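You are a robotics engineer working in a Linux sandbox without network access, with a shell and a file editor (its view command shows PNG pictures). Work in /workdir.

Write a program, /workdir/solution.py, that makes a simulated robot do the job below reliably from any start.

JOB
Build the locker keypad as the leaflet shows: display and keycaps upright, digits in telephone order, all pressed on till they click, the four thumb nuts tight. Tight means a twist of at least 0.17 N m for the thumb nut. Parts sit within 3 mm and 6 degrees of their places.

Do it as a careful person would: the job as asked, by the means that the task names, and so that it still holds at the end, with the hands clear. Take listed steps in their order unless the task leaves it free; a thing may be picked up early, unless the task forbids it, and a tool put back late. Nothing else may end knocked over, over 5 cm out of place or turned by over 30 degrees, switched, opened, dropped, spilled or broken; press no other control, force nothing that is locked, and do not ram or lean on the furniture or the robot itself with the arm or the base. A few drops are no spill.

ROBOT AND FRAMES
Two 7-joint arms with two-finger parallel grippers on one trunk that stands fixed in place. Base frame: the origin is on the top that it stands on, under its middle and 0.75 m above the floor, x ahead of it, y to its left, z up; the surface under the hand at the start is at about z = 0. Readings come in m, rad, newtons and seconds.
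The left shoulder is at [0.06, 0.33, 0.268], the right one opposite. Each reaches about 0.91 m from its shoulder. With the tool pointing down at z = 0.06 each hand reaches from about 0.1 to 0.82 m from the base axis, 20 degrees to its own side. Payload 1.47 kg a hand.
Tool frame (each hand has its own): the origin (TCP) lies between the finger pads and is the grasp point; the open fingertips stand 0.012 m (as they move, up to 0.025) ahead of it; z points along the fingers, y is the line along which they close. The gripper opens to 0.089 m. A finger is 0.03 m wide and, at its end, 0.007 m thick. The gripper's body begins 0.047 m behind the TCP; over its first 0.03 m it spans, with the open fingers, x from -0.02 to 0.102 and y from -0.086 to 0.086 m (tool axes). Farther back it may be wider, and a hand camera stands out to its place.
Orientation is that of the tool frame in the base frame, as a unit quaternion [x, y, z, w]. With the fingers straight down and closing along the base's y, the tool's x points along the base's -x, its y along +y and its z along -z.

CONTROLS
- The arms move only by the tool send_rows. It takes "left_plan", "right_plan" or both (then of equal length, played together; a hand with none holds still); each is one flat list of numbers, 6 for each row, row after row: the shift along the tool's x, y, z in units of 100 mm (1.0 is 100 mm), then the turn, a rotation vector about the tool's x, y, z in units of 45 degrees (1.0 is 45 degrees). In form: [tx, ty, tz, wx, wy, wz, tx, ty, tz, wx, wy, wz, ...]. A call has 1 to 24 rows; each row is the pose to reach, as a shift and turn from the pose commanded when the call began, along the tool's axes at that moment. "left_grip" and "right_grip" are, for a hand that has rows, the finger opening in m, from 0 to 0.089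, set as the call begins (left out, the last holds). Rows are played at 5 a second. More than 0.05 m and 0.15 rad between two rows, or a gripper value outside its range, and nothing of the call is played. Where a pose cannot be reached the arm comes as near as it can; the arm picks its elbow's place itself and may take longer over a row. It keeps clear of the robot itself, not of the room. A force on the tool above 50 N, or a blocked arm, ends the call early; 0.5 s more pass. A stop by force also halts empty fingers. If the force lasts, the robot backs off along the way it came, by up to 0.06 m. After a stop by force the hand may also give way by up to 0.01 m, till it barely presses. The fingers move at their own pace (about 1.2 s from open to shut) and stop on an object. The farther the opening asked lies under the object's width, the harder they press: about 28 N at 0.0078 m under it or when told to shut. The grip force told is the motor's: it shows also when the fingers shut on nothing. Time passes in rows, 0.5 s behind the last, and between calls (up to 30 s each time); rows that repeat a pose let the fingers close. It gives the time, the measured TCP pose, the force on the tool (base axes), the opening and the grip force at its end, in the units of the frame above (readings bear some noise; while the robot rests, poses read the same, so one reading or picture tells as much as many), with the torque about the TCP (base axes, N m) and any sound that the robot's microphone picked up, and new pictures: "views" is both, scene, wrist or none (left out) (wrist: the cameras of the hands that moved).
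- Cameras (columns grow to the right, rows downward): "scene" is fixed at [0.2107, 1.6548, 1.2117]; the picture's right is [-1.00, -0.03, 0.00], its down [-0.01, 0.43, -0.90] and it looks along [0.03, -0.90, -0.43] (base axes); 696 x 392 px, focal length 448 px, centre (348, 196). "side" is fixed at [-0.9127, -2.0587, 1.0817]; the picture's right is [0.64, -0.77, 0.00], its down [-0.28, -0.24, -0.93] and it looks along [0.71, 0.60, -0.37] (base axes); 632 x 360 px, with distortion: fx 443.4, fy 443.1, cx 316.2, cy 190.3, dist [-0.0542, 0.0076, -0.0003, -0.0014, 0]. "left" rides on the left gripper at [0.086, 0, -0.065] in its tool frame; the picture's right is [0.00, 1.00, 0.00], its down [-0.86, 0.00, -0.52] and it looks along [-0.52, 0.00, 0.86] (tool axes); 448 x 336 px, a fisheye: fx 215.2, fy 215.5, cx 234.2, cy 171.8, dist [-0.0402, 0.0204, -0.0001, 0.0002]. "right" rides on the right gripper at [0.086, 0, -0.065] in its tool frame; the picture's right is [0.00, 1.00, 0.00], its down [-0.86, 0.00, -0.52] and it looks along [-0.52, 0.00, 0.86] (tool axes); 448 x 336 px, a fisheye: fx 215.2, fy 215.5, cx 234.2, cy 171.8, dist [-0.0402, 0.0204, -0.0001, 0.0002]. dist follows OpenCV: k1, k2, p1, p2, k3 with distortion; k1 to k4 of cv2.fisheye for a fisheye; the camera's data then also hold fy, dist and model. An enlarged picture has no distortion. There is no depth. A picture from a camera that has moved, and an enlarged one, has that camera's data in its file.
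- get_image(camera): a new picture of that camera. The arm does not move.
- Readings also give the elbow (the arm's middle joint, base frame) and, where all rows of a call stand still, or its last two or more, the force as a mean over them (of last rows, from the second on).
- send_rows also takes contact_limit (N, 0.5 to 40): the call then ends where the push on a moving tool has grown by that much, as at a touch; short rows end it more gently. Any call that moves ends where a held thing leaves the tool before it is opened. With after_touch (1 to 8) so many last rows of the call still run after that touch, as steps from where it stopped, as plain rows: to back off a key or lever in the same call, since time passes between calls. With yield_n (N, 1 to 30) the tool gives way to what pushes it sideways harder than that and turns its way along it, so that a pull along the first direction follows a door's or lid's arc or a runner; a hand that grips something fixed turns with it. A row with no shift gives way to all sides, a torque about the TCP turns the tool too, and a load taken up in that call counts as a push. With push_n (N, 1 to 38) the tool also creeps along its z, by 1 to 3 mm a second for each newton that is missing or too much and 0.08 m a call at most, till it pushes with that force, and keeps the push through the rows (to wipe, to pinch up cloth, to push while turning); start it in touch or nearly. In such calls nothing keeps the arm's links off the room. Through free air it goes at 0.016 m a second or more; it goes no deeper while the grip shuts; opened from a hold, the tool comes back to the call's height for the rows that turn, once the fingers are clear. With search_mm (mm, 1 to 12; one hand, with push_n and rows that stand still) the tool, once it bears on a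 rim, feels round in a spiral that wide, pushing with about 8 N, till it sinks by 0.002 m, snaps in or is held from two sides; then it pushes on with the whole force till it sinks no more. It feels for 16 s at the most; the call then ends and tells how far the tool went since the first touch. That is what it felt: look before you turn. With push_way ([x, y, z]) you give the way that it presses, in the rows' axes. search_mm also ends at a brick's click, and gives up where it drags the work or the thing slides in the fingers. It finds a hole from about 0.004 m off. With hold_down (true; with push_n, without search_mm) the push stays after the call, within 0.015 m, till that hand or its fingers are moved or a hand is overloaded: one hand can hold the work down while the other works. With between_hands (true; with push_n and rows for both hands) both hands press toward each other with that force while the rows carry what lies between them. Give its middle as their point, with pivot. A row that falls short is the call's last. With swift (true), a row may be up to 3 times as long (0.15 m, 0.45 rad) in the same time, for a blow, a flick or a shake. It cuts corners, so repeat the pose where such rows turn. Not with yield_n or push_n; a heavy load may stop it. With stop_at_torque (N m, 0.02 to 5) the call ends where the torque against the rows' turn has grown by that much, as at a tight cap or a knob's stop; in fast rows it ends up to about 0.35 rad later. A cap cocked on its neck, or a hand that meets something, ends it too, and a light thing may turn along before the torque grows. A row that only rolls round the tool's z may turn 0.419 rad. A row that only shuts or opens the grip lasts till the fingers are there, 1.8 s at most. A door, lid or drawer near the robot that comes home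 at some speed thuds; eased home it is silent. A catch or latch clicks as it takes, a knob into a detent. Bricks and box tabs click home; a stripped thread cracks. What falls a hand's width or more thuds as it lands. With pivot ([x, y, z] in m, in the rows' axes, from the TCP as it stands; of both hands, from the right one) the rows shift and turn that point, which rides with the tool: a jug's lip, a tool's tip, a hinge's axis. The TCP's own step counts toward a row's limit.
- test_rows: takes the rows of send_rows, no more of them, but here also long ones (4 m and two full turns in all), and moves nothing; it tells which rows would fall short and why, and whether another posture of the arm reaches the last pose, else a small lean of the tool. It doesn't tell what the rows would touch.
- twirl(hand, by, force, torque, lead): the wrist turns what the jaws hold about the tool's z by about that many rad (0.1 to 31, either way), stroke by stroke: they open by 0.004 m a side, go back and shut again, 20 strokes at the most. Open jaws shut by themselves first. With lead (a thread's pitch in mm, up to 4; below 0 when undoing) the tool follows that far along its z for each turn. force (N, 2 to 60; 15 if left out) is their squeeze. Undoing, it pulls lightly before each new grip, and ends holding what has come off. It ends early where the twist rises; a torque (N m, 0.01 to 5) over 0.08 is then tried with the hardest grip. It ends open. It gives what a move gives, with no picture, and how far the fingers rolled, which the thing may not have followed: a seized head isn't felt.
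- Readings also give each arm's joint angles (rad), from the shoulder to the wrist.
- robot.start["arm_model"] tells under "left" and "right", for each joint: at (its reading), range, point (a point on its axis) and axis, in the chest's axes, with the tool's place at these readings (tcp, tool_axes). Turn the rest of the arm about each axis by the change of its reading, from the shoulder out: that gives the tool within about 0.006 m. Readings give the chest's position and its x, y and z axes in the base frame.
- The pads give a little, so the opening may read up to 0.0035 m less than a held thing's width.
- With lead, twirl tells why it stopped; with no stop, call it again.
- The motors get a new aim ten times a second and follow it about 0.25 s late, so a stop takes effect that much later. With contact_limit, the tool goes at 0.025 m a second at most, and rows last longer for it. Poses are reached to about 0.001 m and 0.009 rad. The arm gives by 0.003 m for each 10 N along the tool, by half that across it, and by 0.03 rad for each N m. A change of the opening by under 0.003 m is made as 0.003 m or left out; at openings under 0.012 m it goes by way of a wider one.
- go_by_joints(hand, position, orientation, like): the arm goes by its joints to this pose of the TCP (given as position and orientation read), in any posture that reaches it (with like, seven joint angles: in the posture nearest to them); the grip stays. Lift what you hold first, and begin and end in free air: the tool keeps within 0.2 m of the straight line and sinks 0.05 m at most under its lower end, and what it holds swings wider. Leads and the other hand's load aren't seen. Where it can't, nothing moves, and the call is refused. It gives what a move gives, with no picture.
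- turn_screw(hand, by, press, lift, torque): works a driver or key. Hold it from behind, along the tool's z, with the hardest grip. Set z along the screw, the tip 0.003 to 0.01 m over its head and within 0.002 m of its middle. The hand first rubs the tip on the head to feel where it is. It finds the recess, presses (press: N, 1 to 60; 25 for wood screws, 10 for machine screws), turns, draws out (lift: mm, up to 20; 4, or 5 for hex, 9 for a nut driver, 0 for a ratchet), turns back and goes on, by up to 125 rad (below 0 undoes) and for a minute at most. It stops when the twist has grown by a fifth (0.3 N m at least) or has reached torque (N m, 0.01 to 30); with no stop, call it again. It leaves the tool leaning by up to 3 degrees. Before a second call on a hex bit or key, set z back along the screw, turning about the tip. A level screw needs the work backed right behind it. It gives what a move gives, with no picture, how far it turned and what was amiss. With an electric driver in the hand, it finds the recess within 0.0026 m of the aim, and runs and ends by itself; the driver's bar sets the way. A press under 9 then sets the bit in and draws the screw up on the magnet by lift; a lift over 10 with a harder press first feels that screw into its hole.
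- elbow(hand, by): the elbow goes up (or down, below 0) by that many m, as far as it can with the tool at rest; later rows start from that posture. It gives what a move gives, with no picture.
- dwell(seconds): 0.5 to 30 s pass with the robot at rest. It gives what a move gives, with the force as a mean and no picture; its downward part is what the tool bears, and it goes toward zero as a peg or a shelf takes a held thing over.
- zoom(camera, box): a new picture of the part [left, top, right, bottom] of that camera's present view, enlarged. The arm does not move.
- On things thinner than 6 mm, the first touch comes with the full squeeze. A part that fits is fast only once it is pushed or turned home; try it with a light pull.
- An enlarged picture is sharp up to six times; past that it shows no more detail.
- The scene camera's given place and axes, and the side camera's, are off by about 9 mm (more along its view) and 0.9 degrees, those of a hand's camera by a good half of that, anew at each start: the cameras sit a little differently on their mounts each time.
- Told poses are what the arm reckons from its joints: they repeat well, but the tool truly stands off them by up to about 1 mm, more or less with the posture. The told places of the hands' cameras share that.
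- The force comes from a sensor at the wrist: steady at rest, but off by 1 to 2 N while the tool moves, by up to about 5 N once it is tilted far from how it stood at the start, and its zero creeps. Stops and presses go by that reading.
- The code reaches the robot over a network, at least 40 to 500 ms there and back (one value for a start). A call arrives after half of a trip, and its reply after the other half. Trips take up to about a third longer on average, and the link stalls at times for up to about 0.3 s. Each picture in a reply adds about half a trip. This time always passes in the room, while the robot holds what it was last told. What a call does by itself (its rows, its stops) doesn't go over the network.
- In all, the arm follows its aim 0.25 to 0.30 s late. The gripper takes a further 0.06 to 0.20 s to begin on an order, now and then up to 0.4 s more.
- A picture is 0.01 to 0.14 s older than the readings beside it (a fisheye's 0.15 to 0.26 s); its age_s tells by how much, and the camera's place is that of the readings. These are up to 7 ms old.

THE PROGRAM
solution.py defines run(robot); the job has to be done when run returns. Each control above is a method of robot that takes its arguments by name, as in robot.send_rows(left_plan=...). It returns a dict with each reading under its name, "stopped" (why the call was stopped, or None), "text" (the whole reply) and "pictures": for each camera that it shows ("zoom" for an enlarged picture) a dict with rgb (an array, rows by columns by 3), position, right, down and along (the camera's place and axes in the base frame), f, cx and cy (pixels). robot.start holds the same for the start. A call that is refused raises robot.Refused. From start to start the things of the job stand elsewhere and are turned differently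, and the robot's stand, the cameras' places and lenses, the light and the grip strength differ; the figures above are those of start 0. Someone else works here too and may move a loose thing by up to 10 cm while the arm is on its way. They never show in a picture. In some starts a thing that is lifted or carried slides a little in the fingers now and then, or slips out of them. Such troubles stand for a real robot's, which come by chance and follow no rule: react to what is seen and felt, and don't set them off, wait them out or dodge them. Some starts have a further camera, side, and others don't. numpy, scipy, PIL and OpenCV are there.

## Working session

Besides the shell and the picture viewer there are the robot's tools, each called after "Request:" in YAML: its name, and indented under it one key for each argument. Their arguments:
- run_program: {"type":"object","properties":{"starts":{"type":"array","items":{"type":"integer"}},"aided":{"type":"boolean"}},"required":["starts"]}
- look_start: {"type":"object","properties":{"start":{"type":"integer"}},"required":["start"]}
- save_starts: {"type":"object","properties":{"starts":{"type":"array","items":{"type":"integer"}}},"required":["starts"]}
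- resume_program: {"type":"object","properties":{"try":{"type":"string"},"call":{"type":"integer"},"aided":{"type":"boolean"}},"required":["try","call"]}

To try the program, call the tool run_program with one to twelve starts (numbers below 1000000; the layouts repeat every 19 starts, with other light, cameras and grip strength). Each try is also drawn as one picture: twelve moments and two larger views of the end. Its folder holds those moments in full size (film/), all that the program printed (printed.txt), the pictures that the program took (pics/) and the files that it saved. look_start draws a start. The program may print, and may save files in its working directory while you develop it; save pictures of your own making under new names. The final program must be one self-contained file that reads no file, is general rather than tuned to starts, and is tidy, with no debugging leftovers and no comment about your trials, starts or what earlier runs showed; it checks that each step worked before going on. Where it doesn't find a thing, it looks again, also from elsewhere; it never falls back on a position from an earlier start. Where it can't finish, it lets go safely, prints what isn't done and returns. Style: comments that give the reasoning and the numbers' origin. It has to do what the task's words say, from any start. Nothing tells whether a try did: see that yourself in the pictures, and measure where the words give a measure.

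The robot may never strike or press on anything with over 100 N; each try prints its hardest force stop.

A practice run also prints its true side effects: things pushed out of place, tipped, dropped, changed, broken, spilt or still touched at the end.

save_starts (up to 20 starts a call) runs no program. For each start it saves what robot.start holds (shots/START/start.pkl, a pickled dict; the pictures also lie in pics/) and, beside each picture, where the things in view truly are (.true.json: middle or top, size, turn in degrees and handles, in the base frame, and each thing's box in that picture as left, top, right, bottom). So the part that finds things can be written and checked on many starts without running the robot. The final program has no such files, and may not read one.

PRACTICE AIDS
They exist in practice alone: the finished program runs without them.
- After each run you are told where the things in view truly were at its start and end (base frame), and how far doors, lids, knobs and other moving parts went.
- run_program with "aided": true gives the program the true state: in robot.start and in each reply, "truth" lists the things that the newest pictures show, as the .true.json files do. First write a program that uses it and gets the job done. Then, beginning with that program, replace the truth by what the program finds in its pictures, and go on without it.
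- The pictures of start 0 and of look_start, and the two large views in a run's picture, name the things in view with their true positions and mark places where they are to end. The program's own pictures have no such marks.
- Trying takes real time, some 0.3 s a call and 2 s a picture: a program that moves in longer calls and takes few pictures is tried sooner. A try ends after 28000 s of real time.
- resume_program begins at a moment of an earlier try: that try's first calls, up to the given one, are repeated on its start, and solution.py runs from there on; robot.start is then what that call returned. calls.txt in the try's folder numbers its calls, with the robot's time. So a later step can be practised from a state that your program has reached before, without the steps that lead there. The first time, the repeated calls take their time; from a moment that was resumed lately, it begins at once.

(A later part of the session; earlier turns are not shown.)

```bash
cd /workdir && cat src/a_base.py src/b_parts.py
```

```text
import collections
import contextlib
import functools
import itertools

import cv2
import numpy as np
from scipy import ndimage
from scipy.spatial.transform import Rotation

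MM = 1e-3
DEG = np.pi / 180
X, Y, Z = np.eye(3)


class Trouble(Exception):
    """A step has failed in a way that calls for a new look and a new attempt."""


class NoWay(Trouble):
    """An arm has no free way to its aim."""


# ---------------------------------------------------------------- geometry

def unit(v):
    return v / np.maximum(np.linalg.norm(v, axis=-1, keepdims=True), 1e-12)


def turn(rotvec):
    return Rotation.from_rotvec(np.asarray(rotvec, float)).as_matrix()


def rotvec(matrix):
    return Rotation.from_matrix(matrix).as_rotvec()


def wrap(angle):
    return (angle + np.pi) % (2 * np.pi) - np.pi


def swing(a, b):
    """The shortest turn that takes the unit vector a to b, as a rotation vector."""
    axis = np.cross(a, b)
    return unit(axis) * np.arctan2(np.linalg.norm(axis), a @ b)


class Pose:
    """A place p and an orientation R; a @ b chains two poses."""

    def __init__(self, p=(0, 0, 0), R=np.eye(3)):
        self.p, self.R = np.array(p, float), np.array(R, float)

    def __matmul__(self, other):
        return Pose(self.apply(other.p), self.R @ other.R)

    def apply(self, points):
        return np.asarray(points, float) @ self.R.T + self.p

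    def inverse(self):
        return Pose(-self.R.T @ self.p, self.R.T)

    def shifted(self, by):
        return Pose(self.p + by, self.R)

    @property
    def yaw(self):
        return np.arctan2(self.R[1, 0] - self.R[0, 1], self.R[0, 0] + self.R[1, 1])

    @property
    def tilt(self):
        return np.arccos(np.clip(self.R[2, 2], -1, 1))


def flat(x, y, z, yaw=0.0):
    return Pose((x, y, z), turn(yaw * Z))


def gap(a, b):
    """Distance and angle between two poses."""
    return np.linalg.norm(a.p - b.p), np.linalg.norm(rotvec(a.R.T @ b.R))


FINGERS_DOWN = np.diag([-1.0, 1.0, -1.0])


def down(yaw, lean=0.0):
    """Tool orientation with the fingers down. At yaw 0 the camera is on the -x side;
    a positive lean turns about the closing line and lowers the camera."""
    return turn(yaw * Z) @ turn(-lean * Y) @ FINGERS_DOWN


def lean_and_yaw(R):
    """Splits a tool orientation into a turn off the vertical and a yaw as in down()."""
    lean = swing(-Z, R[:, 2])
    return lean, Pose(R=turn(-lean) @ R @ FINGERS_DOWN).yaw


class Box:
    """A solid block, given by two opposite corners in the frame of a pose."""

    def __init__(self, low, high, pose=Pose()):
        self.low, self.high, self.pose = np.minimum(low, high), np.maximum(low, high), pose

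    def moved(self, pose):
        return Box(self.low, self.high, pose @ self.pose)

    def corners(self):
        return self.pose.apply(list(itertools.product(*zip(self.low, self.high))))

    def bounds(self):
        return self.corners.min(0), self.corners.max(0)

    def distance(self, points):
        """How far the points are from the block; negative inside."""
        q = (points - self.pose.p) @ self.pose.R
        d = np.maximum(self.low - q, q - self.high)
        return np.linalg.norm(np.maximum(d, 0), axis=-1) + np.minimum(d.max(-1), 0)

    def hides(self, points, eye, shrink):
        """Which points the block covers as seen from the eye (slab test)."""
        q = (points - self.pose.p) @ self.pose.R
        d = (eye - points) @ self.pose.R
        d = np.where(abs(d) < 1e-9, 1e-9, d)
        a, b = (self.low + shrink - q) / d, (self.high - shrink - q) / d
        enter, leave = np.minimum(a, b).max(-1), np.maximum(a, b).min(-1)
        return (leave > np.maximum(enter, 0)) & (enter < 1)

    def skin(self, step):
        """Points on the block's surface, no more than step apart."""
        axes = [np.linspace(a, b, int(np.ceil((b - a) / step)) + 1) for a, b in zip(self.low, self.high)]
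        q = np.stack(np.meshgrid(*axes), -1).reshape(-1, 3)
        return self.pose.apply(q[(np.isclose(q, self.low) | np.isclose(q, self.high)).any(1)])


def block(x, y, z):
    """A Box from three ranges in mm."""
    low, high = np.array([x, y, z], float).T * MM
    return Box(low, high)


def disc(radius, z):
    """Four blocks that together are nearly round (mm)."""
    return [block(radius * np.array([-0.92, 0.92]), radius * np.array([-0.39, 0.39]), z).moved(flat(0, 0, 0, k * np.pi / 4))
            for k in range(4)]


# ---------------------------------------------------------------- the parts
# Sizes are in mm, as measured on the parts with the hand cameras. Each part's x points to
# the top of the keypad, its y to the left and its z out of its face.

def line(a, b, count, margin=0.15):
    """Points along an edge, each with the edge's direction."""
    a, b = np.array(a, float) * MM, np.array(b, float) * MM
    along = np.linspace(margin, 1 - margin, count)[:, None]
    return np.c_[a + along * (b - a), np.tile(unit(b - a), (count, 1))]


def outline(corners, z, step, margin=0.15):
    ends = zip(corners, corners[1:] + corners[:1])
    return np.vstack([line((*a, z), (*b, z), max(2, round(np.hypot(*np.subtract(a, b)) / step)), margin)
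                      for a, b in ends])


def rectangle(x, y, z, half_x, half_y, step, margin=0.15):
    return outline([(x + half_x, y - half_y), (x + half_x, y + half_y),
                    (x - half_x, y + half_y), (x - half_x, y - half_y)], z, step, margin)


def circle(x, y, z, radius, count):
    a = np.arange(count) * 2 * np.pi / count
    return np.c_[np.c_[x + radius * np.cos(a), y + radius * np.sin(a), np.full(count, z)] * MM,
                 -np.sin(a), np.cos(a), np.zeros(count)]


class Shape:
    """What the camera should see of a part: sharp edges, thin bright lines, and the blocks
    that hide them and that the hand has to keep clear of."""

    def __init__(self, name, edges, solids, lines=()):
        self.name, self.solids = name, solids
        self.points = np.vstack([*edges, *lines])
        self.thin = np.arange(len(self.points)) >= sum(map(len, edges))

    def placed(self, pose):
        return [solid.moved(pose) for solid in self.solids]

    def depth(self, R):
        """How far the part reaches down below its origin when turned like this."""
        return -min((solid.corners @ R[2]).min() for solid in self.solids)

    def seen_from(self, eye):
        """Edge points and directions in the part's frame, and which are thin lines."""
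        shown = ~hidden(self.points[:, :3], eye, self.solids)
        return self.points[shown], self.thin[shown]

    def edges_from(self, eyes):
        """Edge points, their directions and their weights for each of many eyes."""
        edges = self.seen_from(eyes[0])[0].astype(np.float32)
        return edges[:, :3], edges[:, 3:], 1.0


class SmallShape(Shape):
    """A convex part, whose edges each lie between two faces. An edge is an outline where one
    face is turned to the eye and the other away; between two seen faces it is only a crease.
    Each row of edges: point, direction, the faces' normals, rounding, weight as a crease."""

    def __init__(self, name, edges, solids):
        self.name, self.solids, self.table = name, solids, np.vstack(edges)
        self.points, self.first, self.second, self.rounding, self.crease = np.split(self.table, [6, 9, 12, 13], 1)

    def facing(self, eyes):
        a, b = (eyes @ normal.T - (self.points[:, :3] * normal).sum(1) for normal in (self.first, self.second))
        return a, b, (a * b < 0) + (np.minimum(a, b) > 0) * self.crease[:, 0]

    def seen_from(self, eye):
        a, b, weights = self.facing(eye)
        # On a rounded edge the outline runs where the line of sight grazes it.
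        normal = unit(np.where((a * b < 0)[:, None], abs(b)[:, None] * self.first + abs(a)[:, None] * self.second,
                               self.first + self.second))
        edges = np.c_[self.points[:, :3] + self.rounding * (normal - self.first - self.second), self.points[:, 3:]]
        return edges[weights > 0.5], np.zeros((weights > 0.5).sum(), bool)

    def edges_from(self, eyes):
        points = self.points[:, :3] - 0.35 * self.rounding * (self.first + self.second)
        weights = self.facing(eyes)[2]
        used = np.argsort(-weights)[:, :(weights > 0).sum(1).max()]
        return np.float32(points)[used], np.float32(self.points)[used, 3:], np.float32(np.take_along_axis(weights, used, 1))


def between(edges, first, second, rounding=0.0, crease=1.0):
    return np.hstack([edges, *(np.broadcast_to(v, (len(edges), 3)) for v in (first, second)),
                      np.tile([rounding * MM, crease], (len(edges), 1))])


def rounded_box(half, rounding, step, crease):
    edges = []
    for k, a, b in itertools.product(range(3), (1, -1), (1, -1)):
        along, first, second = np.roll(np.eye(3), -k, 0) * [[1], [a], [b]]
        middle = (first + second) * half
        edges.append(between(line(middle - along * half, middle + along * half, round(2 * half[k] / step)),
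                             first, second, rounding, crease))
    return edges


def rim(z, radius, count, first, second, crease=1.0):
    """A round edge between two faces whose normals rise by these angles (degrees)."""
    edges = circle(0, 0, z, radius, count)
    normals = [unit(edges[:, :3] * [1, 1, 0]) * np.cos(rise * DEG) + Z * np.sin(rise * DEG) for rise in (first, second)]
    return between(edges, *normals, crease=crease)


def hidden(points, eye, solids, shrink=0.4 * MM):
    covered = np.zeros(points.shape[:-1], bool)
    for solid in solids:
        covered |= solid.hides(points, eye, shrink)
    return covered


KEY_ORDER = "123456789C0K"  # K is the green OK key
KEY_PLACES = [(40 - 44 * row, 44 - 44 * column) for row in range(4) for column in range(3)]
STUD_PLACES = [(137, 66), (137, -66), (-137, 66), (-137, -66)]

# The housing's origin is the middle of its underside.
HOUSING = Shape(
    "housing",
    [rectangle(0, 0, 26, 149.7, 84.7, 8, 0.03), rectangle(0, 0, 26, 124, 72, 8, 0.03),
     outline([(22.5, -7.1), (22.5, 7.1), (45, 7.1), (45, 20.3), (67.8, 0), (45, -20.3), (45, -7.1)], 6.3, 2.5),
     *[rectangle(x, 0, 11.7, 4.8, 59.6, 12) for x in (-90, 0, 90)]],
    [block((-150, 150), (72 * s, 85 * s), (0, 26)) for s in (1, -1)]
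    + [block((124 * s, 150 * s), (-85, 85), (0, 26)) for s in (1, -1)]
    + [block((-150, 150), (-85, 85), (0, 6)), block((150, 166), (-9, 9), (4, 22))]
    + [block((x - 3, x + 3), (y - 3, y + 3), (26, 41)) for x, y in STUD_PLACES])

# The board's origin is the middle of its upper face.
BOARD = Shape(
    "circuit board",
    [rectangle(0, 0, 0, 120, 68, 7, 0.03), rectangle(102, 0, 7, 3.9, 20, 5),
     *[rectangle(x, y, 23.7, 2.9, 2.9, 3, 0.33) for x, y in KEY_PLACES],
     *[rectangle(x, y, 10, 7.75, 7.75, 7, 0.3) for x, y in KEY_PLACES]],
    [block((-120, 120), (-68, 68), (-2, 0)), block((98, 106), (-20, 20), (0, 7))]
    + [block((x - 8, x + 8), (y - 8, y + 8), (0, 10)) for x, y in KEY_PLACES]
    + [block((x - 3, x + 3), (y - 3, y + 3), (10, 24)) for x, y in KEY_PLACES],
    [rectangle(94.1, 0, 0, 21.1, 45.9, 8), *[rectangle(x, y, 0, 10.4, 10.4, 7, 0.25) for x, y in KEY_PLACES]])

# The plate's origin is the middle of its upper face; a flange stands on each long side.
PLATE = Shape(
    "front plate",
    [rectangle(0, 0, 0, 149.8, 84.7, 8, 0.03), rectangle(94, 0, 0, 22.7, 47.6, 6),
     *[rectangle(x, y, 0, 9.1, 9.1, 6, 0.25) for x, y in KEY_PLACES],
     *[circle(x, y, 0, 3.3, 8) for x, y in STUD_PLACES]],
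    [block((-150, 150), (-85, 85), (-2.5, 0))] + [block((-85, 85), (82.5 * s, 85 * s), (0, 27.5)) for s in (1, -1)])

# The origins of cap and display are their middles. A cap has a square socket underneath.
CAP = SmallShape("keycap", rounded_box(np.array([14, 14, 8]), 1.5, 3.5, 0.4), [block((-14, 14), (-14, 14), (-8, 8))])
DISPLAY = SmallShape(
    "display", [*rounded_box(np.array([20, 45, 9]), 1.0, 7, 0.1), between(rectangle(0, 0, 9, 14.7, 39.85, 5, 0.1), Z, Z)],
    [block((-20, 20), (-45, 45), (-9, 9))])

# A nut's origin is the middle of its knurled and chamfered disc, which stands on a boss.
# The disc hides the boss from 40 degrees above the level on.
NUT = SmallShape(
    "thumb nut",
    [*[rim(5.65 * s, 11.33, 24, 90 * s, 45 * s) for s in (1, -1)], *[rim(4.3 * s, 12.35, 24, 45 * s, 0, 0) for s in (1, -1)],
     rim(-9.5, 6.45, 12, -90, -50), rim(5.65, 2.75, 10, 90, 90), rim(-9.5, 2.75, 10, -90, -90),
     *[between(line(turn(a * Z) @ (12.45, 0, -4.3), turn(a * Z) @ (12.45, 0, 4.3), 3, 0.25),
               turn((a - 0.2) * Z) @ X, turn((a + 0.2) * Z) @ X, crease=0) for a in np.arange(16) * np.pi / 8]],
    disc(12.4, (-5.3, 5.3)) + [block((-5, 5), (-5, 5), (-9.5, 0))])

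# The mat's origin is the middle of its near upper edge.
MAT = Shape(
    "mat",
    [line((0, -450, z), (0, 450, z), 60, 0.02) for z in (0, -12)]
    + [line((0, y, z), (400, y, z), 25, 0.03) for y in (-450, 450) for z in (0, -12)],
    [block((0, 535), (-450, 450), (-12, 0))])

# What is fixed, in the mat's frame: the table, the battens under the plate, the leaflet (leaning
# back by 31 degrees), the parcel locker, the window sill and the wall.
FLOORS = [*MAT.solids, block((-250, 545), (-605, 605), (-50, -12))]
BATTENS = [block((43, 56), (157, 311), (0, 8)), block((281, 294), (157, 311), (0, 8))]
ROOM = [block((0, 150), (-213, 213), (0, 330)).moved(Pose((0.329, 0, 0), turn(31.2 * DEG * Y))),
        block((85, 600), (-1500, -635), (-700, 1000)), block((450, 600), (-400, 800), (330, 450)),
        block((545, 700), (-1500, 1500), (-700, 1500))]
MAT_TOP = 0.012
```

```bash
cd /workdir && cat src/c_vision.py; cut -c1-170 src/c_wprints.py
```

```text
# ---------------------------------------------------------------- pictures

# How far a pose may be off its guess (m and rad, along and about x, y, z).
ON_A_SURFACE = np.array([5 * MM, 5 * MM, 0.5 * MM, 0.002, 0.002, 0.05])
ANYHOW = np.array([5 * MM, 5 * MM, 5 * MM, 0.1, 0.1, 0.1])


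class View:
    """An enlarged (distortion-free) picture from a hand's camera."""

    def __init__(self, picture, arm):
        self.image = picture["rgb"].astype(np.float32)
        self.f = picture["f"]
        self.centre = np.array([picture["cx"], picture["cy"]]) - 0.5  # told from the pixels' corner
        axes = np.c_[picture["right"], picture["down"], picture["along"]]
        self.told = Pose(picture["position"], Rotation.from_matrix(axes).as_matrix())
        self.arm = arm
        self.fingers = [solid.moved(arm.pose) for solid in gripper(arm.opening, camera=False)]

    @property
    def camera(self):
        return self.told @ self.arm.mount

    def project(self, points):
        camera = self.camera
        q = (points - camera.p) @ camera.R
        return self.centre + self.f * q[..., :2] / np.maximum(q[..., 2:], 1e-3)

    def inside(self, pixels, margin=3):
        return (pixels.min(-1) > margin) & (pixels.max(-1) < len(self.image) - 1 - margin)

    def sample(self, pixels, image=None):
        pixels = pixels.astype(np.float32)
        return cv2.remap(self.image if image is None else image, pixels[..., 0], pixels[..., 1],
                         cv2.INTER_CUBIC, borderMode=cv2.BORDER_REPLICATE)

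    def tints(self):
        """Per pixel its warmth (red over blue), greenness and brightness, all as logarithms,
        so that exposure and colour cast only add a constant."""
        r, g, b = cv2.split(np.log(cv2.GaussianBlur(self.image, (0, 0), 1.0) + 6))
        return cv2.merge([r - b, g - (r + b) / 2, (r + g + b) / 3])

    def nearest_edges(self):
        """For eight directions of an edge, every pixel's way (columns, rows) to the nearest such edge.
        The brightness has to change by some 5 % a pixel; shadows and grain stay below that."""
        tints = cv2.GaussianBlur(self.tints, (0, 0), 0.8) * np.float32([1.5, 1.5, 1])
        dx, dy = (cv2.Sobel(tints, cv2.CV_32F, *order) / 8 for order in ((1, 0), (0, 1)))
        xx, yy, xy = (dx * dx).sum(2), (dy * dy).sum(2), (dx * dy).sum(2)
        normal = 0.5 * np.arctan2(2 * xy, xx - yy)
        strength = 1000 * np.sqrt(xx + yy)
        edges = cv2.Canny(*[(strength * f(normal)).astype(np.int16) for f in (np.cos, np.sin)], 30, 55, L2gradient=True)
        pixels, ways = np.indices(edges.shape, np.int16)[::-1].transpose(1, 2, 0), []
        for k in range(8):
            layer = (edges > 0) & (abs(np.cos(normal - k * np.pi / 8)) < np.sin(19 * DEG))
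            layer[0, 0] = True
            labels = cv2.distanceTransformWithLabels(np.uint8(~layer), cv2.DIST_L2, 5, labelType=cv2.DIST_LABEL_PIXEL)[1]
            ways.append((pixels[layer][labels - 1] - pixels).clip(-127, 127).astype(np.int8))
        return np.array(ways)


def search(shape, guesses, views, slacks, freedom, axes=np.eye(3), blockers=()):
    """Draws many guesses at once onto the nearest like edges in the views, within each of the
    shrinking slacks (m) in turn, and drops the worst on the way. freedom (m, rad, along and about
    the axes) limits the steps. Gives the best pose and the share of its edges that were met."""
    places, turns = np.array([g.p for g in guesses]), np.array([g.R for g in guesses])
    stiffness = np.kron(np.eye(2), axes.T) / np.array(freedom)[:, None]
    for slack in np.repeat(slacks, 2):
        matrix, pull, met, expected = stiffness.T @ stiffness, 0, 0, 4
        for view in views:
            camera = view.camera
            points, directions, weights = shape.edges_from(np.einsum("nji,nj->ni", turns, camera.p - places))
            onto = np.float32(turns.transpose(0, 2, 1) @ camera.R)
            arms, d = points @ onto, directions @ onto
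            q = arms + np.float32((places - camera.p) @ camera.R)[:, None]
            depth = np.maximum(q[..., 2:], 0.01)
            at = q[..., :2] / depth
            along = unit(d[..., :2] - at * d[..., 2:])
            layer = np.round(np.arctan2(along[..., 1], along[..., 0]) * 8 / np.pi).astype(int) % 8
            pixels = np.round(view.f * at + view.centre).astype(int)
            weights = weights * view.inside(pixels)
            if blockers:
                weights = weights * ~hidden(guesses[0].apply(points), camera.p, blockers)
            pixels = pixels.clip(0, len(view.image) - 1)
            way = view.nearest_edges[layer, pixels[..., 1], pixels[..., 0]] * depth / view.f
            normal = along[..., ::-1] * np.float32([-1, 1])
            slope = np.dstack([normal, -(normal * at).sum(2)])
            rows = np.dstack([slope, np.cross(arms, slope)]) @ np.float32(np.kron(np.eye(2), camera.R.T))
            hit = weights / (1 + (way ** 2).sum(2) / (slack + depth[..., 0] / view.f) ** 2) ** 2
            weighted = (rows * hit[..., None]).transpose(0, 2, 1) / slack ** 2
            matrix, pull = matrix + weighted @ rows, pull + weighted @ (way * normal).sum(2, keepdims=True)
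            met, expected = met + hit.sum(1), expected + weights.sum(1)
        step = np.linalg.solve(matrix, pull)[..., 0]
        best = np.argsort(-met / expected)[:max(8, int(0.6 * len(places)))]
        places, turns = (places + step[:, :3])[best], (turn(step[:, 3:]) @ turns)[best]
    return Pose(places[0], turns[0]), (met / expected).max()


def find_edges(view, points, directions, thin, reach):
    """Looks across each expected edge for the real one, up to reach pixels away.
    Gives the found pixels, the edges' normals and their contrast (0 where none was found)."""
    at = view.project(points)
    along = unit(view.project(points + 0.1 * MM * directions) - at)
    normal = np.c_[-along[:, 1], along[:, 0]]
    steps = np.arange(-reach - 2, reach + 2.01, 0.25)
    across = at[:, None] + steps[:, None] * normal[:, None]
    profile = sum(view.sample(across + side * along[:, None]) for side in (-1.2, 0, 1.2)) / 3
    # Grey levels per pixel: the colour's slope for an edge, the brightness's bend for a line.
    response = 4 * np.linalg.norm(ndimage.gaussian_filter1d(profile, 3, axis=1, order=1), axis=2)
    response[thin] = -32 * ndimage.gaussian_filter1d(profile[thin].mean(2), 3, axis=1, order=2)
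    before, here, after = response[:, :-2], response[:, 1:-1], response[:, 2:]
    peaks = (here >= before) & (here > after) & (abs(steps[1:-1]) <= reach) & (here > 2)
    merit = peaks * np.sqrt(abs(here)) * np.exp(-(steps[1:-1] / reach) ** 2)
    best = np.arange(len(at)), merit.argmax(1)
    a, b, c = before[best], here[best], after[best]
    offset = steps[1:-1][best[1]] + np.clip(0.125 * (a - c) / np.minimum(a - 2 * b + c, -1e-6), -0.25, 0.25)
    return at + offset[:, None] * normal, normal, np.where(merit[best] > 0, b, 0)


def visible_edges(shape, pose, view, blockers):
    """The shape's edge points that this view shows, in the base frame."""
    edges, thin = shape.seen_from(pose.inverse().apply(view.camera.p))
    points, directions = pose.apply(edges[:, :3]), edges[:, 3:] @ pose.R.T
    shown = view.inside(view.project(points)) & ~hidden(points, view.camera.p, [*blockers, *view.fingers])
    # Next to a pad the light fades, and the shade's border would be taken for the edge.
    shown &= np.min([finger.distance(points) for finger in view.fingers], 0) > 3 * MM
    return points[shown], directions[shown], thin[shown]


def fit(shape, pose, views, reaches, freedom, axes=np.eye(3), blockers=(), prior=None, calibrate=None):
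    """Moves a pose till the shape's edges lie on those in the views (Gauss-Newton, with
    the edges sought anew within each of the shrinking reaches, in pixels).

    freedom tells how far (m, rad, along and about the axes) the pose may be off the prior.
    The told places of several views disagree by some 0.3 mm, so each gets a shift of its own.
    With an arm to calibrate, its camera's mount is corrected too.
    Gives the pose and the share of the visible edge points that were found on their place.
    """
    prior, shifts, share = prior or pose, np.zeros((len(views), 3)), 0.0
    spreads = [*freedom, *np.repeat([8 * MM, 0.6 * DEG] if calibrate else [1e-7] * 2, 3), *[0.3 * MM] * shifts.size]
    stiffness = np.kron(np.eye(4 + len(views)), axes.T) / np.array(spreads)[:, None]
    for reach in reaches:
        matches, expected = [], 0
        for k, view in enumerate(views):
            seen = pose.shifted(shifts[k])
            points, directions, thin = visible_edges(shape, seen, view, blockers)
            expected += len(points)
            if len(points):
                pixels, normals, contrast = find_edges(view, points, directions, thin, reach)
                ok = contrast > 0
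                matches.append((k, seen.inverse().apply(points[ok]), pixels[ok], normals[ok], contrast[ok]))
        if sum(len(match[1]) for match in matches) < 8:
            return pose, 0.0
        for _ in range(4):
            mount = calibrate.mount if calibrate else Pose()
            rows = [stiffness]
            errors = [stiffness @ np.r_[pose.p - prior.p, rotvec(pose.R @ prior.R.T), mount.p, rotvec(mount.R), shifts.ravel()]]
            on_place = 0
            for k, local, pixels, normals, contrast in matches:
                view, points = views[k], pose.apply(local) + shifts[k]
                camera = view.camera
                q = (points - camera.p) @ camera.R
                error = ((view.project(points) - pixels) * normals).sum(1)
                own = np.c_[normals, -(normals * q[:, :2]).sum(1) / q[:, 2]] * view.f / q[:, 2:]
                slope = own @ camera.R.T
                # Cauchy weights; faint edges count less, and neighbours share their errors.
                weight = 0.5 * np.sqrt(np.minimum(contrast / 10, 4) / (1 + (error / (0.3 * reach)) ** 2))
                rows.append(np.c_[slope, np.cross(points - pose.p, slope), -own, -np.cross(q, own),
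                                  np.kron(np.eye(len(views))[k], slope)] * weight[:, None])
                errors.append(error * weight)
                on_place += (abs(error) < 0.6 + 0.25 * MM * view.f / q[:, 2]).sum()
            step = np.linalg.lstsq(np.vstack(rows), -np.concatenate(errors), rcond=None)[0].reshape(-1, 3)
            pose, shifts = Pose(pose.p + step[0], turn(step[1]) @ pose.R), shifts + step[4:]
            if calibrate:
                calibrate.mount = mount @ Pose(step[2], turn(step[3]))
        share = on_place / max(expected, 20)
    return pose, share


def scattered(pose, spread, count, axes=np.eye(3)):
    """The pose and guesses round it, spread (m, rad) along and about the axes."""
    steps = np.random.default_rng(0).normal(size=(count, 2, 3)) * np.reshape(spread, (2, 3)) @ axes.T
    return [pose] + [Pose(pose.p + shift, turn(twist) @ pose.R) for shift, twist in steps[1:]]


def locate(shape, pose, views, freedom, axes=np.eye(3), blockers=(), count=24):
    """Finds a shape that is expected about a pose; gives its pose and the share of its edges found."""
    guesses = scattered(pose, 0.6 * freedom, count, axes)
    near = search(shape, guesses, views, (2.5 * MM, 1.2 * MM, 0.6 * MM), freedom, axes, blockers)[0]
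    return fit(shape, near, views, (4, 2.5, 1.5), freedom, axes, blockers, pose)


# ---------------------------------------------------------------- reading the prints
# The outlines of the keys' signs, traced from enlarged pictures: corners in tenths of a mm to the
# right and up from the face's middle. Every sign is underlined.

SIGNS = {
    "1": "22,102 -11,102 -54,74 -54,48 -12,73 -12,-44 -55,-44 -55,-70 61,-70 61,-44 22,-44",
    "2": "-35,96 -52,80 -61,55 -27,53 -17,74 6,77 19,67 21,48 12,32 -41,-16 -61,-44 -61,-70 58,-70 58,-42 -22,-42 "
         "-11,-27 38,15 53,39 55,64 46,85 25,100 -8,103",
    "3": "-21,102 -48,87 -62,56 -28,54 -21,70 -4,77 17,71 21,47 8,33 -20,30 -20,5 10,3 24,-9 23,-32 8,-44 -19,-41 "
         "-31,-19 -64,-22 -55,-47 -38,-63 -10,-70 27,-67 51,-50 60,-19 49,7 21,19 43,29 54,47 53,71 41,91 15,102",
    "4": "6,102 -67,-9 -67,-34 12,-34 11,-70 44,-70 44,-34 67,-34 67,-9 44,-9 44,102 | 12,69 11,-9 -39,-9",
    "5": "-52,103 -57,7 -26,7 -9,17 12,16 25,1 25,-25 11,-43 -16,-42 -30,-22 -63,-25 -52,-52 -26,-68 13,-70 44,-56 "
         "60,-28 60,6 47,31 24,44 -3,45 -24,35 -21,77 51,77 51,103",
    "6": "-19,101 -46,80 -59,42 -59,-11 -48,-46 -24,-67 12,-71 41,-58 56,-34 58,-1 48,25 25,40 -5,40 -29,24 -22,62 "
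         "-5,76 14,74 23,59 55,64 41,91 17,103 | 9,16 22,3 25,-19 20,-36 7,-45 -11,-43 -23,-26 -25,-1 -13,14",
    "7": "58,102 -60,102 -60,75 25,75 -12,16 -30,-29 -36,-70 0,-70 5,-31 20,13 58,77",
    "8": "-27,100 -50,84 -58,57 -50,33 -30,21 -51,9 -61,-13 -58,-40 -43,-60 -13,-70 28,-67 53,-49 61,-19 52,8 28,21 "
         "46,31 56,52 52,79 35,96 8,103 | -11,9 13,8 25,-6 24,-32 14,-45 -10,-47 -25,-35 -26,-5 | -10,79 9,78 20,69 "
         "21,46 11,33 -11,32 -23,45 -22,69",
    "9": "-19,102 -46,88 -59,63 -59,29 -46,2 -21,-9 7,-6 26,8 20,-26 6,-43 -16,-42 -27,-27 -58,-31 -47,-54 -29,-67 "
         "2,-71 29,-62 48,-39 58,0 56,54 41,87 16,102 | 5,76 18,64 24,41 17,21 -3,14 -20,22 -27,41 -24,63 -12,75",
    "C": "-13,102 -44,91 -66,71 -77,40 -78,2 -69,-31 -49,-55 -17,-69 27,-69 61,-54 82,-23 51,-12 37,-32 16,-43 "
         "-13,-41 -34,-24 -44,9 -39,49 -20,70 10,75 34,67 49,47 80,56 60,86 28,101",
    "0": "-2,103 -32,96 -51,73 -59,35 -57,-17 -44,-52 -19,-69 17,-69 43,-51 56,-14 57,41 47,78 28,97 | 5,76 18,66 "
         "24,35 22,-21 11,-42 -13,-43 -24,-20 -25,46 -16,73",
    "K": "8,58 8,-26 25,-26 26,4 36,12 67,-27 87,-26 48,22 85,57 64,58 26,19 26,58 | -50,60 -77,52 -90,32 -91,4 "
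         "-81,-17 -62,-27 -37,-28 -17,-18 -6,2 -6,31 -20,53 | -38,45 -25,32 -23,10 -29,-7 -44,-15 -65,-10 -73,9 "
         "-71,32 -59,45"}
UNDERLINE = [(-7, -8.9), (7.1, -8.9), (7.1, -10.66), (-7, -10.66)]
INK = {key: [np.array([corner.split(",") for corner in loop.split()], float) / 10 for loop in sign.split("|")] + [UNDERLINE]
       for key, sign in SIGNS.items()}
# The display shows a line of text above six dashes.
INK["display"] = [[(x - 4.05, -8.75), (x + 4.05, -8.75), (x + 4.05, -10.4), (x - 4.05, -10.4)] for x in np.arange(-27.4, 28, 10.8)]
PIXEL = 0.5  # mm of a face to a pixel of its picture


def detail(picture):
    """Leaves out what changes slowly over a face, as glare and shade do."""
    return picture - cv2.GaussianBlur(picture, (0, 0), 3 / PIXEL)


@functools.cache
def drawn(label):
    """A small picture of a print. The digits and dashes are dark on light, C and OK white on colour."""
    half = (36, 13) if label == "display" else (11, 12)
    fine = np.zeros((20 * half[1], 20 * half[0]), np.float32)
    cv2.fillPoly(fine, [np.int32(10 * (np.multiply(loop, [1, -1]) + half)) for loop in INK[label]], 1)
    if label == "display":
        fine[20:120, 45:-45] = 0.4  # the text blurs to a grey band
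    picture = cv2.resize(fine, None, fx=0.1 / PIXEL, fy=0.1 / PIXEL, interpolation=cv2.INTER_AREA)
    return detail(picture if label in ("C", "K") else -picture)


@functools.cache
def printed(shape, label):
    """The shape with the edges of its print, which are much sharper than its own rounded ones."""
    top = shape.solids[0].high[2] / MM
    # A chord meets the curve that it stands for at 0.21 of its length from either end.
    edges = [outline([(up, -right) for right, up in loop], top, 2.5, 0.21) for loop in INK[label]]
    return SmallShape(shape.name, [shape.table, between(np.vstack(edges), Z, Z)], shape.solids)


def likeness(shape, pose, view, labels):
    """How well each print correlates with the part's face in this view, give or take 1.5 mm."""
    rows, columns = np.add(drawn(labels[0]).shape, 6)
    x, y = np.meshgrid(*[(n / 2 - 0.5 - np.arange(n)) * PIXEL * MM for n in (rows, columns)], indexing="ij")
    pixels = view.project(pose.apply(np.dstack([x, y, np.full_like(x, shape.solids[0].high[2])])))
    face = view.sample(pixels, view.tints)[..., 2]
    face = detail(np.pad(face[3:-3, 3:-3], 3, "edge"))
    return np.array([cv2.matchTemplate(face, drawn(label), cv2.TM_CCOEFF_NORMED).max() for label in labels])


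def read_print(shape, pose, views):
    """Tries every way round that a cap's or the display's box can be. Gives the pose that has the
    print upright, the print's label and its correlation, which is low if no print is seen."""
    labels = KEY_ORDER if shape is CAP else ["display"]
    best = pose, None, 0.0
    for yaw, over in itertools.product(range(0, 360, 90 if shape is CAP else 180), (0, np.pi)):
        turned = pose @ Pose(R=turn(yaw * DEG * Z) @ turn(over * X))
        # A face counts the less the more it is seen edge on, and not at all within 15 degrees of that.
        weights = [max(unit(view.camera.p - pose.p) @ turned.R[:, 2] - 0.25, 0) for view in views]
        if any(weights):
            merit = np.average([likeness(shape, turned, view, labels) for view in views], 0, weights)
            if merit.max() > best[2]:
                best = turned, labels[merit.argmax()], merit.max()
    return best


def recognise(shape, pose, views):
    """The exact pose of a cap or the display and its label. Where no print is seen the label
    is None, and the large face that is best seen is taken for the underside."""
    upright, label, correlation = read_print(shape, pose, views)
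    log('   read', label, round(correlation, 2), ps(upright))
    if correlation > (0.5 if shape is CAP else 0.25):
        upright, share = locate(printed(shape, label), upright, views, ANYHOW * [0.4, 0.4, 0.4, 2, 2, 0.5])
        again = read_print(shape, upright, views)
        log('   again', again[1], round(again[2], 2), round(share, 2), ps(upright))
        # The right print correlates by 0.85 or more (the display's, only sketched, by 0.6).
        if share > 0.75 and again[1] == label and again[2] > (0.72 if shape is CAP else 0.3):
            return again[:2]
    facing = max((unit(view.camera.p - pose.p) @ pose.R[:, 2] for view in views), key=abs)
    return pose @ Pose(R=turn(np.pi * X * (facing > 0))), None


def way_up(pose, views):
    """A nut's exact pose. Its disc looks the same from both sides, but the mouth of its dark
    hole lies 4 mm farther out on the side of the boss, which a slanting view shows."""
    def merit(pose, share):
        for view in views:
            facing = unit(view.camera.p - pose.p) @ pose.R[:, 2]
            rings = np.array([circle(0, 0, 5.5 if facing > 0 else -9.5, radius, 16)[:, :3] for radius in (1.8, 3.8)])
            hole, face = view.sample(view.project(pose.apply(rings)), view.tints)[..., 2].mean(1)
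            share += abs(facing) * (face - hole) / len(views)
        return share

    both = [fit(NUT, pose @ Pose(R=turn(over * X)), views, (3, 2), ANYHOW * 0.3) for over in (0, np.pi)]
    log('   way up', [round(merit(*b), 2) for b in both], [round(b[1], 2) for b in both])
    return max(both, key=lambda found: merit(*found))[0]


def levelled(pose):
    """A nut's tilt is seen only to some 2 degrees, and at rest it has none or over 30."""
    upright = np.sign(pose.R[2, 2]) * Z
    return Pose(pose.p, turn(swing(pose.R[:, 2], upright)) @ pose.R) if abs(pose.R[2, 2]) > np.cos(15 * DEG) else pose
```

```bash
cd /workdir && cat src/d_arm.py src/d_map.py
```

```text
# ---------------------------------------------------------------- the arms

CAMERA = Pose((0.086, 0, -0.065), turn(-np.arctan2(0.5165, 0.8563) * Y) @ turn(90 * DEG * Z))
OUT_OF_REACH = 0.045  # the strain beyond which an arm does not get to a pose


def tip_length(opening):
    """How far the fingertips stand ahead of the TCP; the linkage draws them back as it opens."""
    return np.interp(opening, [0, 0.028, 0.04, 0.06, 0.089], [0.0248, 0.0246, 0.0237, 0.0206, 0.012])


def gripper(opening, camera=True):
    """The hand as blocks in the tool frame: per side the pad, its backing and two steps of
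    the linkage; then the body, and the camera with its bracket and counterweight."""
    h, t = opening / 2 / MM, tip_length(opening) / MM
    solids = [block((-24, 34), (-54, 54), (-150, -46))]
    for s in (1, -1):
        solids += [block((-15, 15), (s * h, s * (h + 7)), (t - 52, t)),
                   block((-9, 9), (s * h, s * (h + 14)), (t - 40, t - 9)),
                   block((-14, 14), (s * h, s * (h + 28)), (t - 56, t - 36)),
                   block((-14, 14), (s * h, s * min(h + 52, 86)), (-80, t - 56))]
    if camera:
        solids += [block((72, 110), (-16, 16), (-102, -57)), block((-56, 75), (-19, 19), (-132, -77)),
                   block((-42, 42), (-52, 52), (-260, -150))]
    return solids


def aimed(target, distance, R, ahead, aside):
    """The tool's pose that has the target this far from the camera, at these angles off the tool's z."""
    return Pose(target - R @ (CAMERA.p + distance * unit(np.array([-np.tan(ahead), np.tan(aside), 1]))), R)


class Arm:
    """One arm with its camera. All moves are given in the base frame and sent relative to
    the measured pose, so that repeating a move corrects what is left of its error."""

    def __init__(self, robot, name, readings):
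        self.robot, self.name, self.readings = robot, name, readings
        self.side = 1 if name == "left" else -1
        chest = Pose(readings["chest position"], np.array(readings["chest axes"]).T)
        self.shoulder = chest.apply(robot.start["arm_model"][name]["point"][0])
        self.lens = robot.start["pictures"][name]
        self.mount, self.snaps = Pose(), 0
        self.held, self.hold = None, Pose()  # the part in the fingers and its pose in the tool frame

    def read(self, what):
        return self.readings[f"{self.name}_{what}"]

    @property
    def pose(self):
        return Pose(self.read("position"), Rotation.from_quat(self.read("orientation")).as_matrix())

    @property
    def opening(self):
        return self.read("opening")

    def call(self, control, **arguments):
        reply = getattr(self.robot, control)(**arguments)
        self.readings.update(reply)
        self.snaps += "snap" in str(reply.get("heard"))
        return reply

    def rows(self, poses):
        """The poses as rows, whose turns count on past half a turn instead of flipping over."""
        back, rows, last = self.pose.inverse(), [], np.zeros(3)
        for pose in poses:
            step = back @ pose
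            twist = rotvec(step.R)
            last = min((twist + k * 2 * np.pi * unit(twist) for k in (0, -1, 1)), key=lambda v: np.linalg.norm(v - last))
            rows += [*step.p / 0.1, *last / (45 * DEG)]
        return [float(v) for v in rows]

    def play(self, poses, grip=None, **options):
        if grip is not None:
            options[f"{self.name}_grip"] = float(grip)
        return self.call("send_rows", **{f"{self.name}_plan": self.rows(poses)}, **options)

    def twist(self, pose):
        """The last joint's angle at this pose with the elbow upright, give or take full turns."""
        offset = pose.p - self.shoulder
        return wrap(self.side * (lean_and_yaw(pose.R)[1] - np.arctan2(offset[1], offset[0])) - np.pi)

    def to_wrist(self, pose):
        """The level way from the column to the wrist, which is 247 mm behind the TCP."""
        return (pose.apply(-0.247 * Z) - self.shoulder) * [1, 1, 0]

    def strain(self, pose):
        """How far (m) the wrist is outside the ring round the column in which the arm moves with ease."""
        out = np.linalg.norm(self.to_wrist(pose))
        return max(0.24 - out, out - 0.66, 0)

    def awkwardness(self, pose):
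        """A price, in seconds, for coming near the end of the reach or of the last joint."""
        return 10 * (self.strain(pose) / 0.02) ** 2 + 30 * max(abs(self.twist(pose)) - 2.6, 0)

    def effort(self, pose):
        """About how many seconds it takes to get to a pose, with its awkwardness."""
        spin = abs(self.twist(pose) - self.read("joint angles")[6])
        return max(np.linalg.norm(pose.p - self.pose.p) / 0.2, spin / 0.65) + self.awkwardness(pose)

    def reaches(self, goals):
        """Whether the arm can go through these goals, as the robot itself reckons."""
        poses = self.route(goals, 0.1, 0.4)
        if max(map(self.strain, poses)) > max(OUT_OF_REACH, self.strain(self.pose)):
            return False
        some = [poses[round(k)] for k in np.linspace(0, len(poses) - 1, min(len(poses), 24))]
        return "short" not in self.robot.test_rows(**{f"{self.name}_plan": self.rows(some)})["text"]

    def route(self, goals, stride=0.04, stride_angle=0.13):
        """Rows through the goals: straight lines for the hand (or what it holds) that bend round the
        arm's own column, with the yaw turning the way that keeps the last joint inside its +-175 degrees."""
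        here, poses = self.pose, []
        joint = self.read("joint angles")[6]
        twist = joint + wrap(self.twist(here) - joint)
        pivot = self.hold.p * [1, 1, 0]
        for goal in goals:
            # The elbow can swing to lend the joint some 0.3 rad, which spares a full turn.
            new_twist = twist + wrap(self.twist(goal) - twist)
            if abs(new_twist) > np.pi + 0.3:
                new_twist = wrap(new_twist)
            (lean, yaw), (new_lean, new_yaw) = lean_and_yaw(here.R), lean_and_yaw(goal.R)
            a, b = (here.p - self.shoulder)[:2], (goal.p - self.shoulder)[:2]
            rough = self.side * (new_twist - twist) + np.arctan2(b[1], b[0]) - np.arctan2(a[1], a[0])
            spin = rough + wrap(new_yaw - yaw - rough)
            s = np.linspace(0, 1, 50)
            path = np.linspace(here.apply(pivot), goal.apply(pivot), 50)
            offsets = (path - self.shoulder)[:, :2]
            least = np.interp(s, [0, 0.3, 0.7, 1], np.minimum(0.26, np.linalg.norm(offsets[[0, 0, -1, -1]], axis=1)))
            path[:, :2] += unit(offsets) * np.maximum(least - np.linalg.norm(offsets, axis=1), 0)[:, None]
            angle = np.hypot(spin, np.linalg.norm(new_lean - lean)) + 0.5 * abs(spin) * np.linalg.norm(new_lean - lean)
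            length = 49 * np.linalg.norm(np.diff(path, axis=0), axis=1).max() + angle * np.linalg.norm(pivot)
            count = max(1, int(np.ceil(max(length / stride, angle / stride_angle))))
            for f in np.arange(1, count + 1) / count:
                R = turn(lean + f * (new_lean - lean)) @ down(yaw + f * spin)
                poses.append(Pose([np.interp(f, s, axis) for axis in path.T] - R @ pivot, R))
            here, twist = goal, new_twist
        return poses

    def move(self, *goals, grip=None, stride=0.04):
        """Goes through the goals in free air. The last pose is held for two more rows, as the
        arm lags by 0.3 s and a picture shows what was up to 0.26 s ago."""
        poses = self.route(goals, stride)
        poses += poses[-1:] * 2
        for first in range(0, len(poses), 24):
            reply = self.play(poses[first:first + 24], grip)
            if reply["stopped"]:
                raise Trouble(f"the {self.name} arm was {reply['stopped']}")
            if gap(self.pose, poses[first:first + 24][-1])[0] > 0.012:
                raise Trouble(f"the {self.name} arm fell short of its aim")

    def feel(self, goal, limit, stride):
        """Goes to the goal, unless it meets something with this force (N) first."""
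        poses = self.route([goal], stride)
        for first in range(0, len(poses), 24):
            reply = self.play(poses[first:first + 24], contact_limit=limit)
            if reply["stopped"]:
                break
        return reply

    def settle(self, goal):
        """Goes to the goal as exactly as can be. The motors' aim lies on a grid of 1 mm and half
        a degree, so only corrections by whole steps of it have a sure effect."""
        self.move(goal)
        for _ in range(3):
            here = self.pose
            shift = np.round((goal.p - here.p) / MM * 0.9) * MM
            twist = np.round(rotvec(goal.R @ here.R.T) / (0.5 * DEG) * 0.75) * 0.5 * DEG
            if not shift[:2].any() and not twist.any():
                break
            self.play([Pose(here.p + shift, turn(twist) @ here.R)])

    def raise_elbow(self):
        """The elbow drifts sideways, where it hampers the arm; this brings it back over the wrist's line."""
        if abs(np.cross(unit(self.to_wrist(self.pose)), self.read("elbow") - self.shoulder)[2]) > 0.12:
            self.call("elbow", hand=self.name, by=0.15)

    def grip(self, opening):
        return self.play([self.pose], grip=opening)

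    def release(self, opening):
        self.grip(opening)
        self.held, self.hold = None, Pose()

    def withdraw(self):
        """Draws the open fingers away from a part, halfway between straight up and straight back."""
        away = unit(Z - self.pose.R[:, 2])
        self.play(self.route([self.pose.shifted(0.015 * away), self.pose.shifted(0.055 * away)], 0.01))

    def look(self, target, half):
        """An enlarged picture that spans half (m) to each side of the target."""
        camera = self.pose @ CAMERA @ self.mount
        q = camera.inverse().apply(target)
        off_axis = np.arctan2(np.hypot(*q[:2]), q[2])
        bend = 1 + sum(k * off_axis ** (2 * i + 2) for i, k in enumerate(self.lens["dist"]))
        middle = [self.lens["cx"], self.lens["cy"]] + self.lens["f"] * off_axis * bend * unit(q[:2])
        size = np.array(self.lens["rgb"].shape[1::-1])
        reach = np.clip(self.lens["f"] * np.arctan2(half, np.linalg.norm(q)), 24, size[1] / 2)
        middle = np.clip(middle, reach, size - reach)
        reply = self.robot.zoom(camera=self.name, box=[round(v) for v in np.r_[middle - reach, middle + reach]])
        return View(reply["pictures"]["zoom"], self)


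# ---------------------------------------------------------------- the table from above

CELL = 2 * MM


def grid(x, y):
    """Points CELL apart over two ranges, 2 mm above the origin's plane (about the parts' middles)."""
    return np.stack(np.meshgrid(np.arange(*x, CELL), np.arange(*y, CELL), 2 * MM, indexing="ij"), -1)[:, :, 0]


def find_mat(views):
    """The mat's pose from its near and left edges, where warm wood gives way to the blue table.
    It lies square to the robot and is 12 mm thick."""
    points = grid((0.1, 0.6), (0.1, 0.85)) + 10 * MM * Z
    falls = []
    for axis, way in ((0, -1), (1, 1)):
        total, count = 0, 0
        for view in views:
            inner, outer = (view.project(points + s * way * 6 * MM * np.eye(3)[axis]) for s in (-1, 1))
            seen = view.inside(inner) & view.inside(outer)
            fall = view.sample(inner, view.tints)[..., 0] - view.sample(outer, view.tints)[..., 0]
            total, count = total + (seen * np.clip(fall, -0.6, 0.6)).sum(1 - axis), count + seen.sum(1 - axis)
        falls.append(ndimage.gaussian_filter1d(total / (count + 30), 2))
    if falls[1].max() < 0.2:
        raise Trouble("the mat was not found")
    guess = flat(points[falls[0].argmax(), 0, 0], points[0, falls[1].argmax(), 1] - 0.45, 0.012)
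    # With a longer reach the fit would be drawn to the mat's shadow.
    return fit(MAT, guess, views, (2.5, 2, 1.5), ON_A_SURFACE)[0]


class Map:
    """What the views show on the mat and the table that is neither mat nor table."""

    def __init__(self, views, mat, solids):
        self.points = mat.apply(grid((-0.12, 0.48), (-0.596, 0.596)))
        self.layers = []
        for view in views:
            eye, pixels = view.camera.p, view.project(self.points)
            seen = view.inside(pixels)
            points = self.points[seen]
            on_mat = np.zeros_like(seen)
            on_mat[seen] = hidden(points + (points - eye) * 0.014 / (eye[2] - 0.014), eye, MAT.placed(mat), 0)
            seen[seen] = ~hidden(points, eye, [*solids, *view.fingers], -3 * MM)
            tints = view.sample(pixels, view.tints)
            # The mat is the warmest large thing in a picture and the table the coolest.
            plain = np.where(on_mat[..., None], self.backdrop(tints, seen & on_mat, 85),
                             self.backdrop(tints, seen & ~on_mat, 30))
            warm, green, bright = np.moveaxis(tints - plain, -1, 0)
            odd = seen & ((abs(warm) > 0.13) | (abs(green) > 0.1) | (bright < -0.9) | (bright > 0.4))
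            gold = (warm > np.where(on_mat, 0.5, 1.2)) & (green > 0.08)
            self.layers.append((seen, odd, gold & odd))
        self.seen = sum(layer[0].astype(int) for layer in self.layers)
        self.odd = sum(layer[1].astype(np.float32) for layer in self.layers) / np.maximum(self.seen, 1)

    @staticmethod
    def backdrop(tints, region, percentile):
        """The region's own tints, smoothed over some 50 mm, with whatever lies on it left out."""
        if not region.any():
            return tints
        plain = np.percentile(tints[region], [percentile, 50, 50], axis=0).diagonal()
        for allowed in (0.15, 0.11, 0.09):
            weight = (region & (abs(tints - plain)[..., :2].max(-1) < allowed)).astype(np.float32)[..., None]
            sums = cv2.blur(cv2.blur(np.dstack([tints * weight, weight]), (21, 21)), (21, 21))
            plain = (sums[..., :3] + 0.02 * plain) / (sums[..., 3:] + 0.02)
        return plain

    def rectangles(self, length, width, count=3):
        """The poses (up to a half turn) where a rectangle is best filled, with a free rim."""
        odd = cv2.resize(self.odd.astype(np.float32), None, fx=0.5, fy=0.5, interpolation=cv2.INTER_AREA)
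        along, across = np.meshgrid(*[np.arange(-48, 49) * 2 * CELL] * 2, indexing="ij")
        yaws, merits = np.arange(0, 180, 3) * DEG, []
        for yaw in yaws:
            out = np.maximum(abs(along * np.cos(yaw) + across * np.sin(yaw)) - length / 2,
                             abs(across * np.cos(yaw) - along * np.sin(yaw)) - width / 2)
            inner, rim = (out < 0) & (out > -0.03), (out > 0) & (out < 0.016)
            merits.append(cv2.filter2D(odd, -1, inner / inner.sum() - rim / rim.sum(), borderType=cv2.BORDER_CONSTANT))
        merits, places, poses = np.array(merits), self.points[::2, ::2][:len(odd), :odd.shape[1]], []
        for _ in range(count):
            k, row, column = np.unravel_index(merits.argmax(), merits.shape)
            poses.append(flat(*places[row, column], yaws[k]))
            merits[:, np.linalg.norm(places - poses[-1].p, axis=-1) < 0.1] = -1
        return poses

    def blobs(self):
        """Places of small things with the shapes that they may have, the largest first."""
        found = []
        for seen, odd, gold in self.layers:
            solid = ndimage.binary_fill_holes(ndimage.binary_closing(odd))
            solid = ndimage.binary_opening(solid, np.ones((4, 4))) & seen
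            depth = ndimage.gaussian_filter(ndimage.distance_transform_edt(solid), 1.0) * CELL
            labels = ndimage.label(solid)[0]
            for row, column in np.argwhere((depth == ndimage.maximum_filter(depth, 11)) & (depth > 5.5 * MM)):
                whole = labels == labels[row, column]
                near = whole & (np.linalg.norm(self.points - self.points[row, column], axis=-1) < 0.018)
                shapes = [NUT] if gold[near].mean() > 0.2 else [CAP, NUT]
                found.append((depth[row, column], self.points[near].mean(0), shapes))
                if whole.sum() * CELL ** 2 > 0.002:  # the display covers 0.0036 m2, a cap a third of that
                    found.append((1 + whole.sum(), self.points[whole].mean(0), [DISPLAY]))
        return [blob[1:] for blob in sorted(found, key=lambda blob: -blob[0])]


def find_big(shape, size, height, views, chart, fallen=None):
    """The pose of the housing, board or plate, or None. It lies flat with its origin about this
    high, or, if something has fallen from a known pose, perhaps aslant on other things near there."""
    def batches():
        for rectangle_pose in chart.rectangles(*size):
            guesses = [flat(*rectangle_pose.p[:2], height, rectangle_pose.yaw + half_turn) for half_turn in (0, np.pi)]
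            yield ([pose for guess in guesses for pose in scattered(guess, ON_A_SURFACE * [2, 1, 1, 0, 0, 0.4], 30, guess.R)],
                   ON_A_SURFACE * [1, 1, 1, 0.1, 0.1, 1])
        if fallen:
            guesses = scattered(flat(*fallen.p[:2], 0.038, fallen.yaw), (0.015, 0.025, 0.008, 0.12, 0.03, 0.08), 3000, fallen.R)
            yield from ((guesses[k:k + 100], ANYHOW) for k in range(0, len(guesses), 100))

    best, share = None, 0.0
    for guesses, freedom in batches():
        near = [view for view in views if view.inside(view.project(guesses[0].p), -100)]
        if near:
            pose, met = search(shape, guesses, near, (4 * MM, 2 * MM, MM), freedom)
            if met > share:
                best, share = fit(shape, pose, views, (3, 2, 1.5), np.maximum(freedom, [0, 0, 0.01, 0.006, 0.006, 0]))[0], met
            log('find big', shape.name, ps(pose), round(met, 2))
        if share > 0.74:  # the housing with the board in it passes for the plate by up to 0.67
            break
    # Other things meet up to 0.3 of the edges, the right one 0.45 even before the camera is calibrated.
    return best if share > 0.36 else None


@functools.cache
def ways_to_lie(shape):
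    """Poses over the origin in which a small part may lie: flat, leaning on the mat's edge,
    on its side or upside down, on the table or on the mat."""
    period, tilts = {CAP: (90, (32, 90)), DISPLAY: (180, (20,)), NUT: (15, (40, 90, 140, 180))}[shape]
    turns = [turn(yaw * DEG * Z) for yaw in np.arange(0, period, period / 12)]
    for tilt, toward in itertools.product(tilts, range(0, 360, 40)):
        turns += [turn(toward * DEG * Z) @ turn(tilt * DEG * Y) @ turn(yaw * DEG * Z)
                  for yaw in range(0, period if tilt < 90 else 1, 30)]
    return [Pose((0, 0, floor + shape.depth(R)), R) for R in turns for floor in (0, 0.012)]


def find_small(shape, place, views, floor=0.0):
    """The pose of a small part that lies about this place, and the share of its edges that were met.
    floor is how much higher than usual it lies."""
    ways = ways_to_lie(shape) * (1 + 200 // len(ways_to_lie(shape)))
    shifts = np.random.default_rng(0).normal(size=(len(ways), 3)) * [4 * MM, 4 * MM, MM] + [*place[:2], floor]
    pose, share = search(shape, [way.shifted(shift) for way, shift in zip(ways, shifts)], views,
                         np.array([5, 3, 2, 1, 0.5]) * MM, 2 * ANYHOW)
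    return fit(shape, pose, views, (3, 2), ANYHOW * 0.5)[0], share


def calibrate(arm, shape, pose, height, views, others):
    """Finds how the camera truly sits on the hand from views of one part with the hand turned
    several ways: a shift of the camera makes the part seem to wander as the hand turns."""
    rows, places = [], []
    for view in views:
        guesses = scattered(pose, np.array([8 * MM, 8 * MM, 3 * MM, 0, 0, 0.01]), 60)
        seen = search(shape, guesses, [view], np.array([4, 2, 1]) * MM, ANYHOW * [1, 1, 1, 0.01, 0.01, 0.2])[0]
        seen, share = fit(shape, seen, [view], (4, 2, 1.5), ANYHOW * [2, 2, 2, 0.1, 0.1, 0.2])
        if share > 0.55:
            rows.append(np.c_[np.eye(3)[:, :2], -view.camera.R])
            places.append(seen.p - height * Z)
    if len(rows) < 3:
        raise Trouble(f"the {arm.name} camera saw too little of the {shape.name}")
    x, y, *shift = np.linalg.lstsq(np.vstack(rows), np.concatenate(places), rcond=None)[0]
    arm.mount = arm.mount @ Pose(shift)
    return fit(shape, flat(x, y, height, pose.yaw), views + others, (6, 4, 3, 2, 1.5),
               ON_A_SURFACE * [1, 1, 0.1, 0.1, 0.1, 1], calibrate=arm)
```

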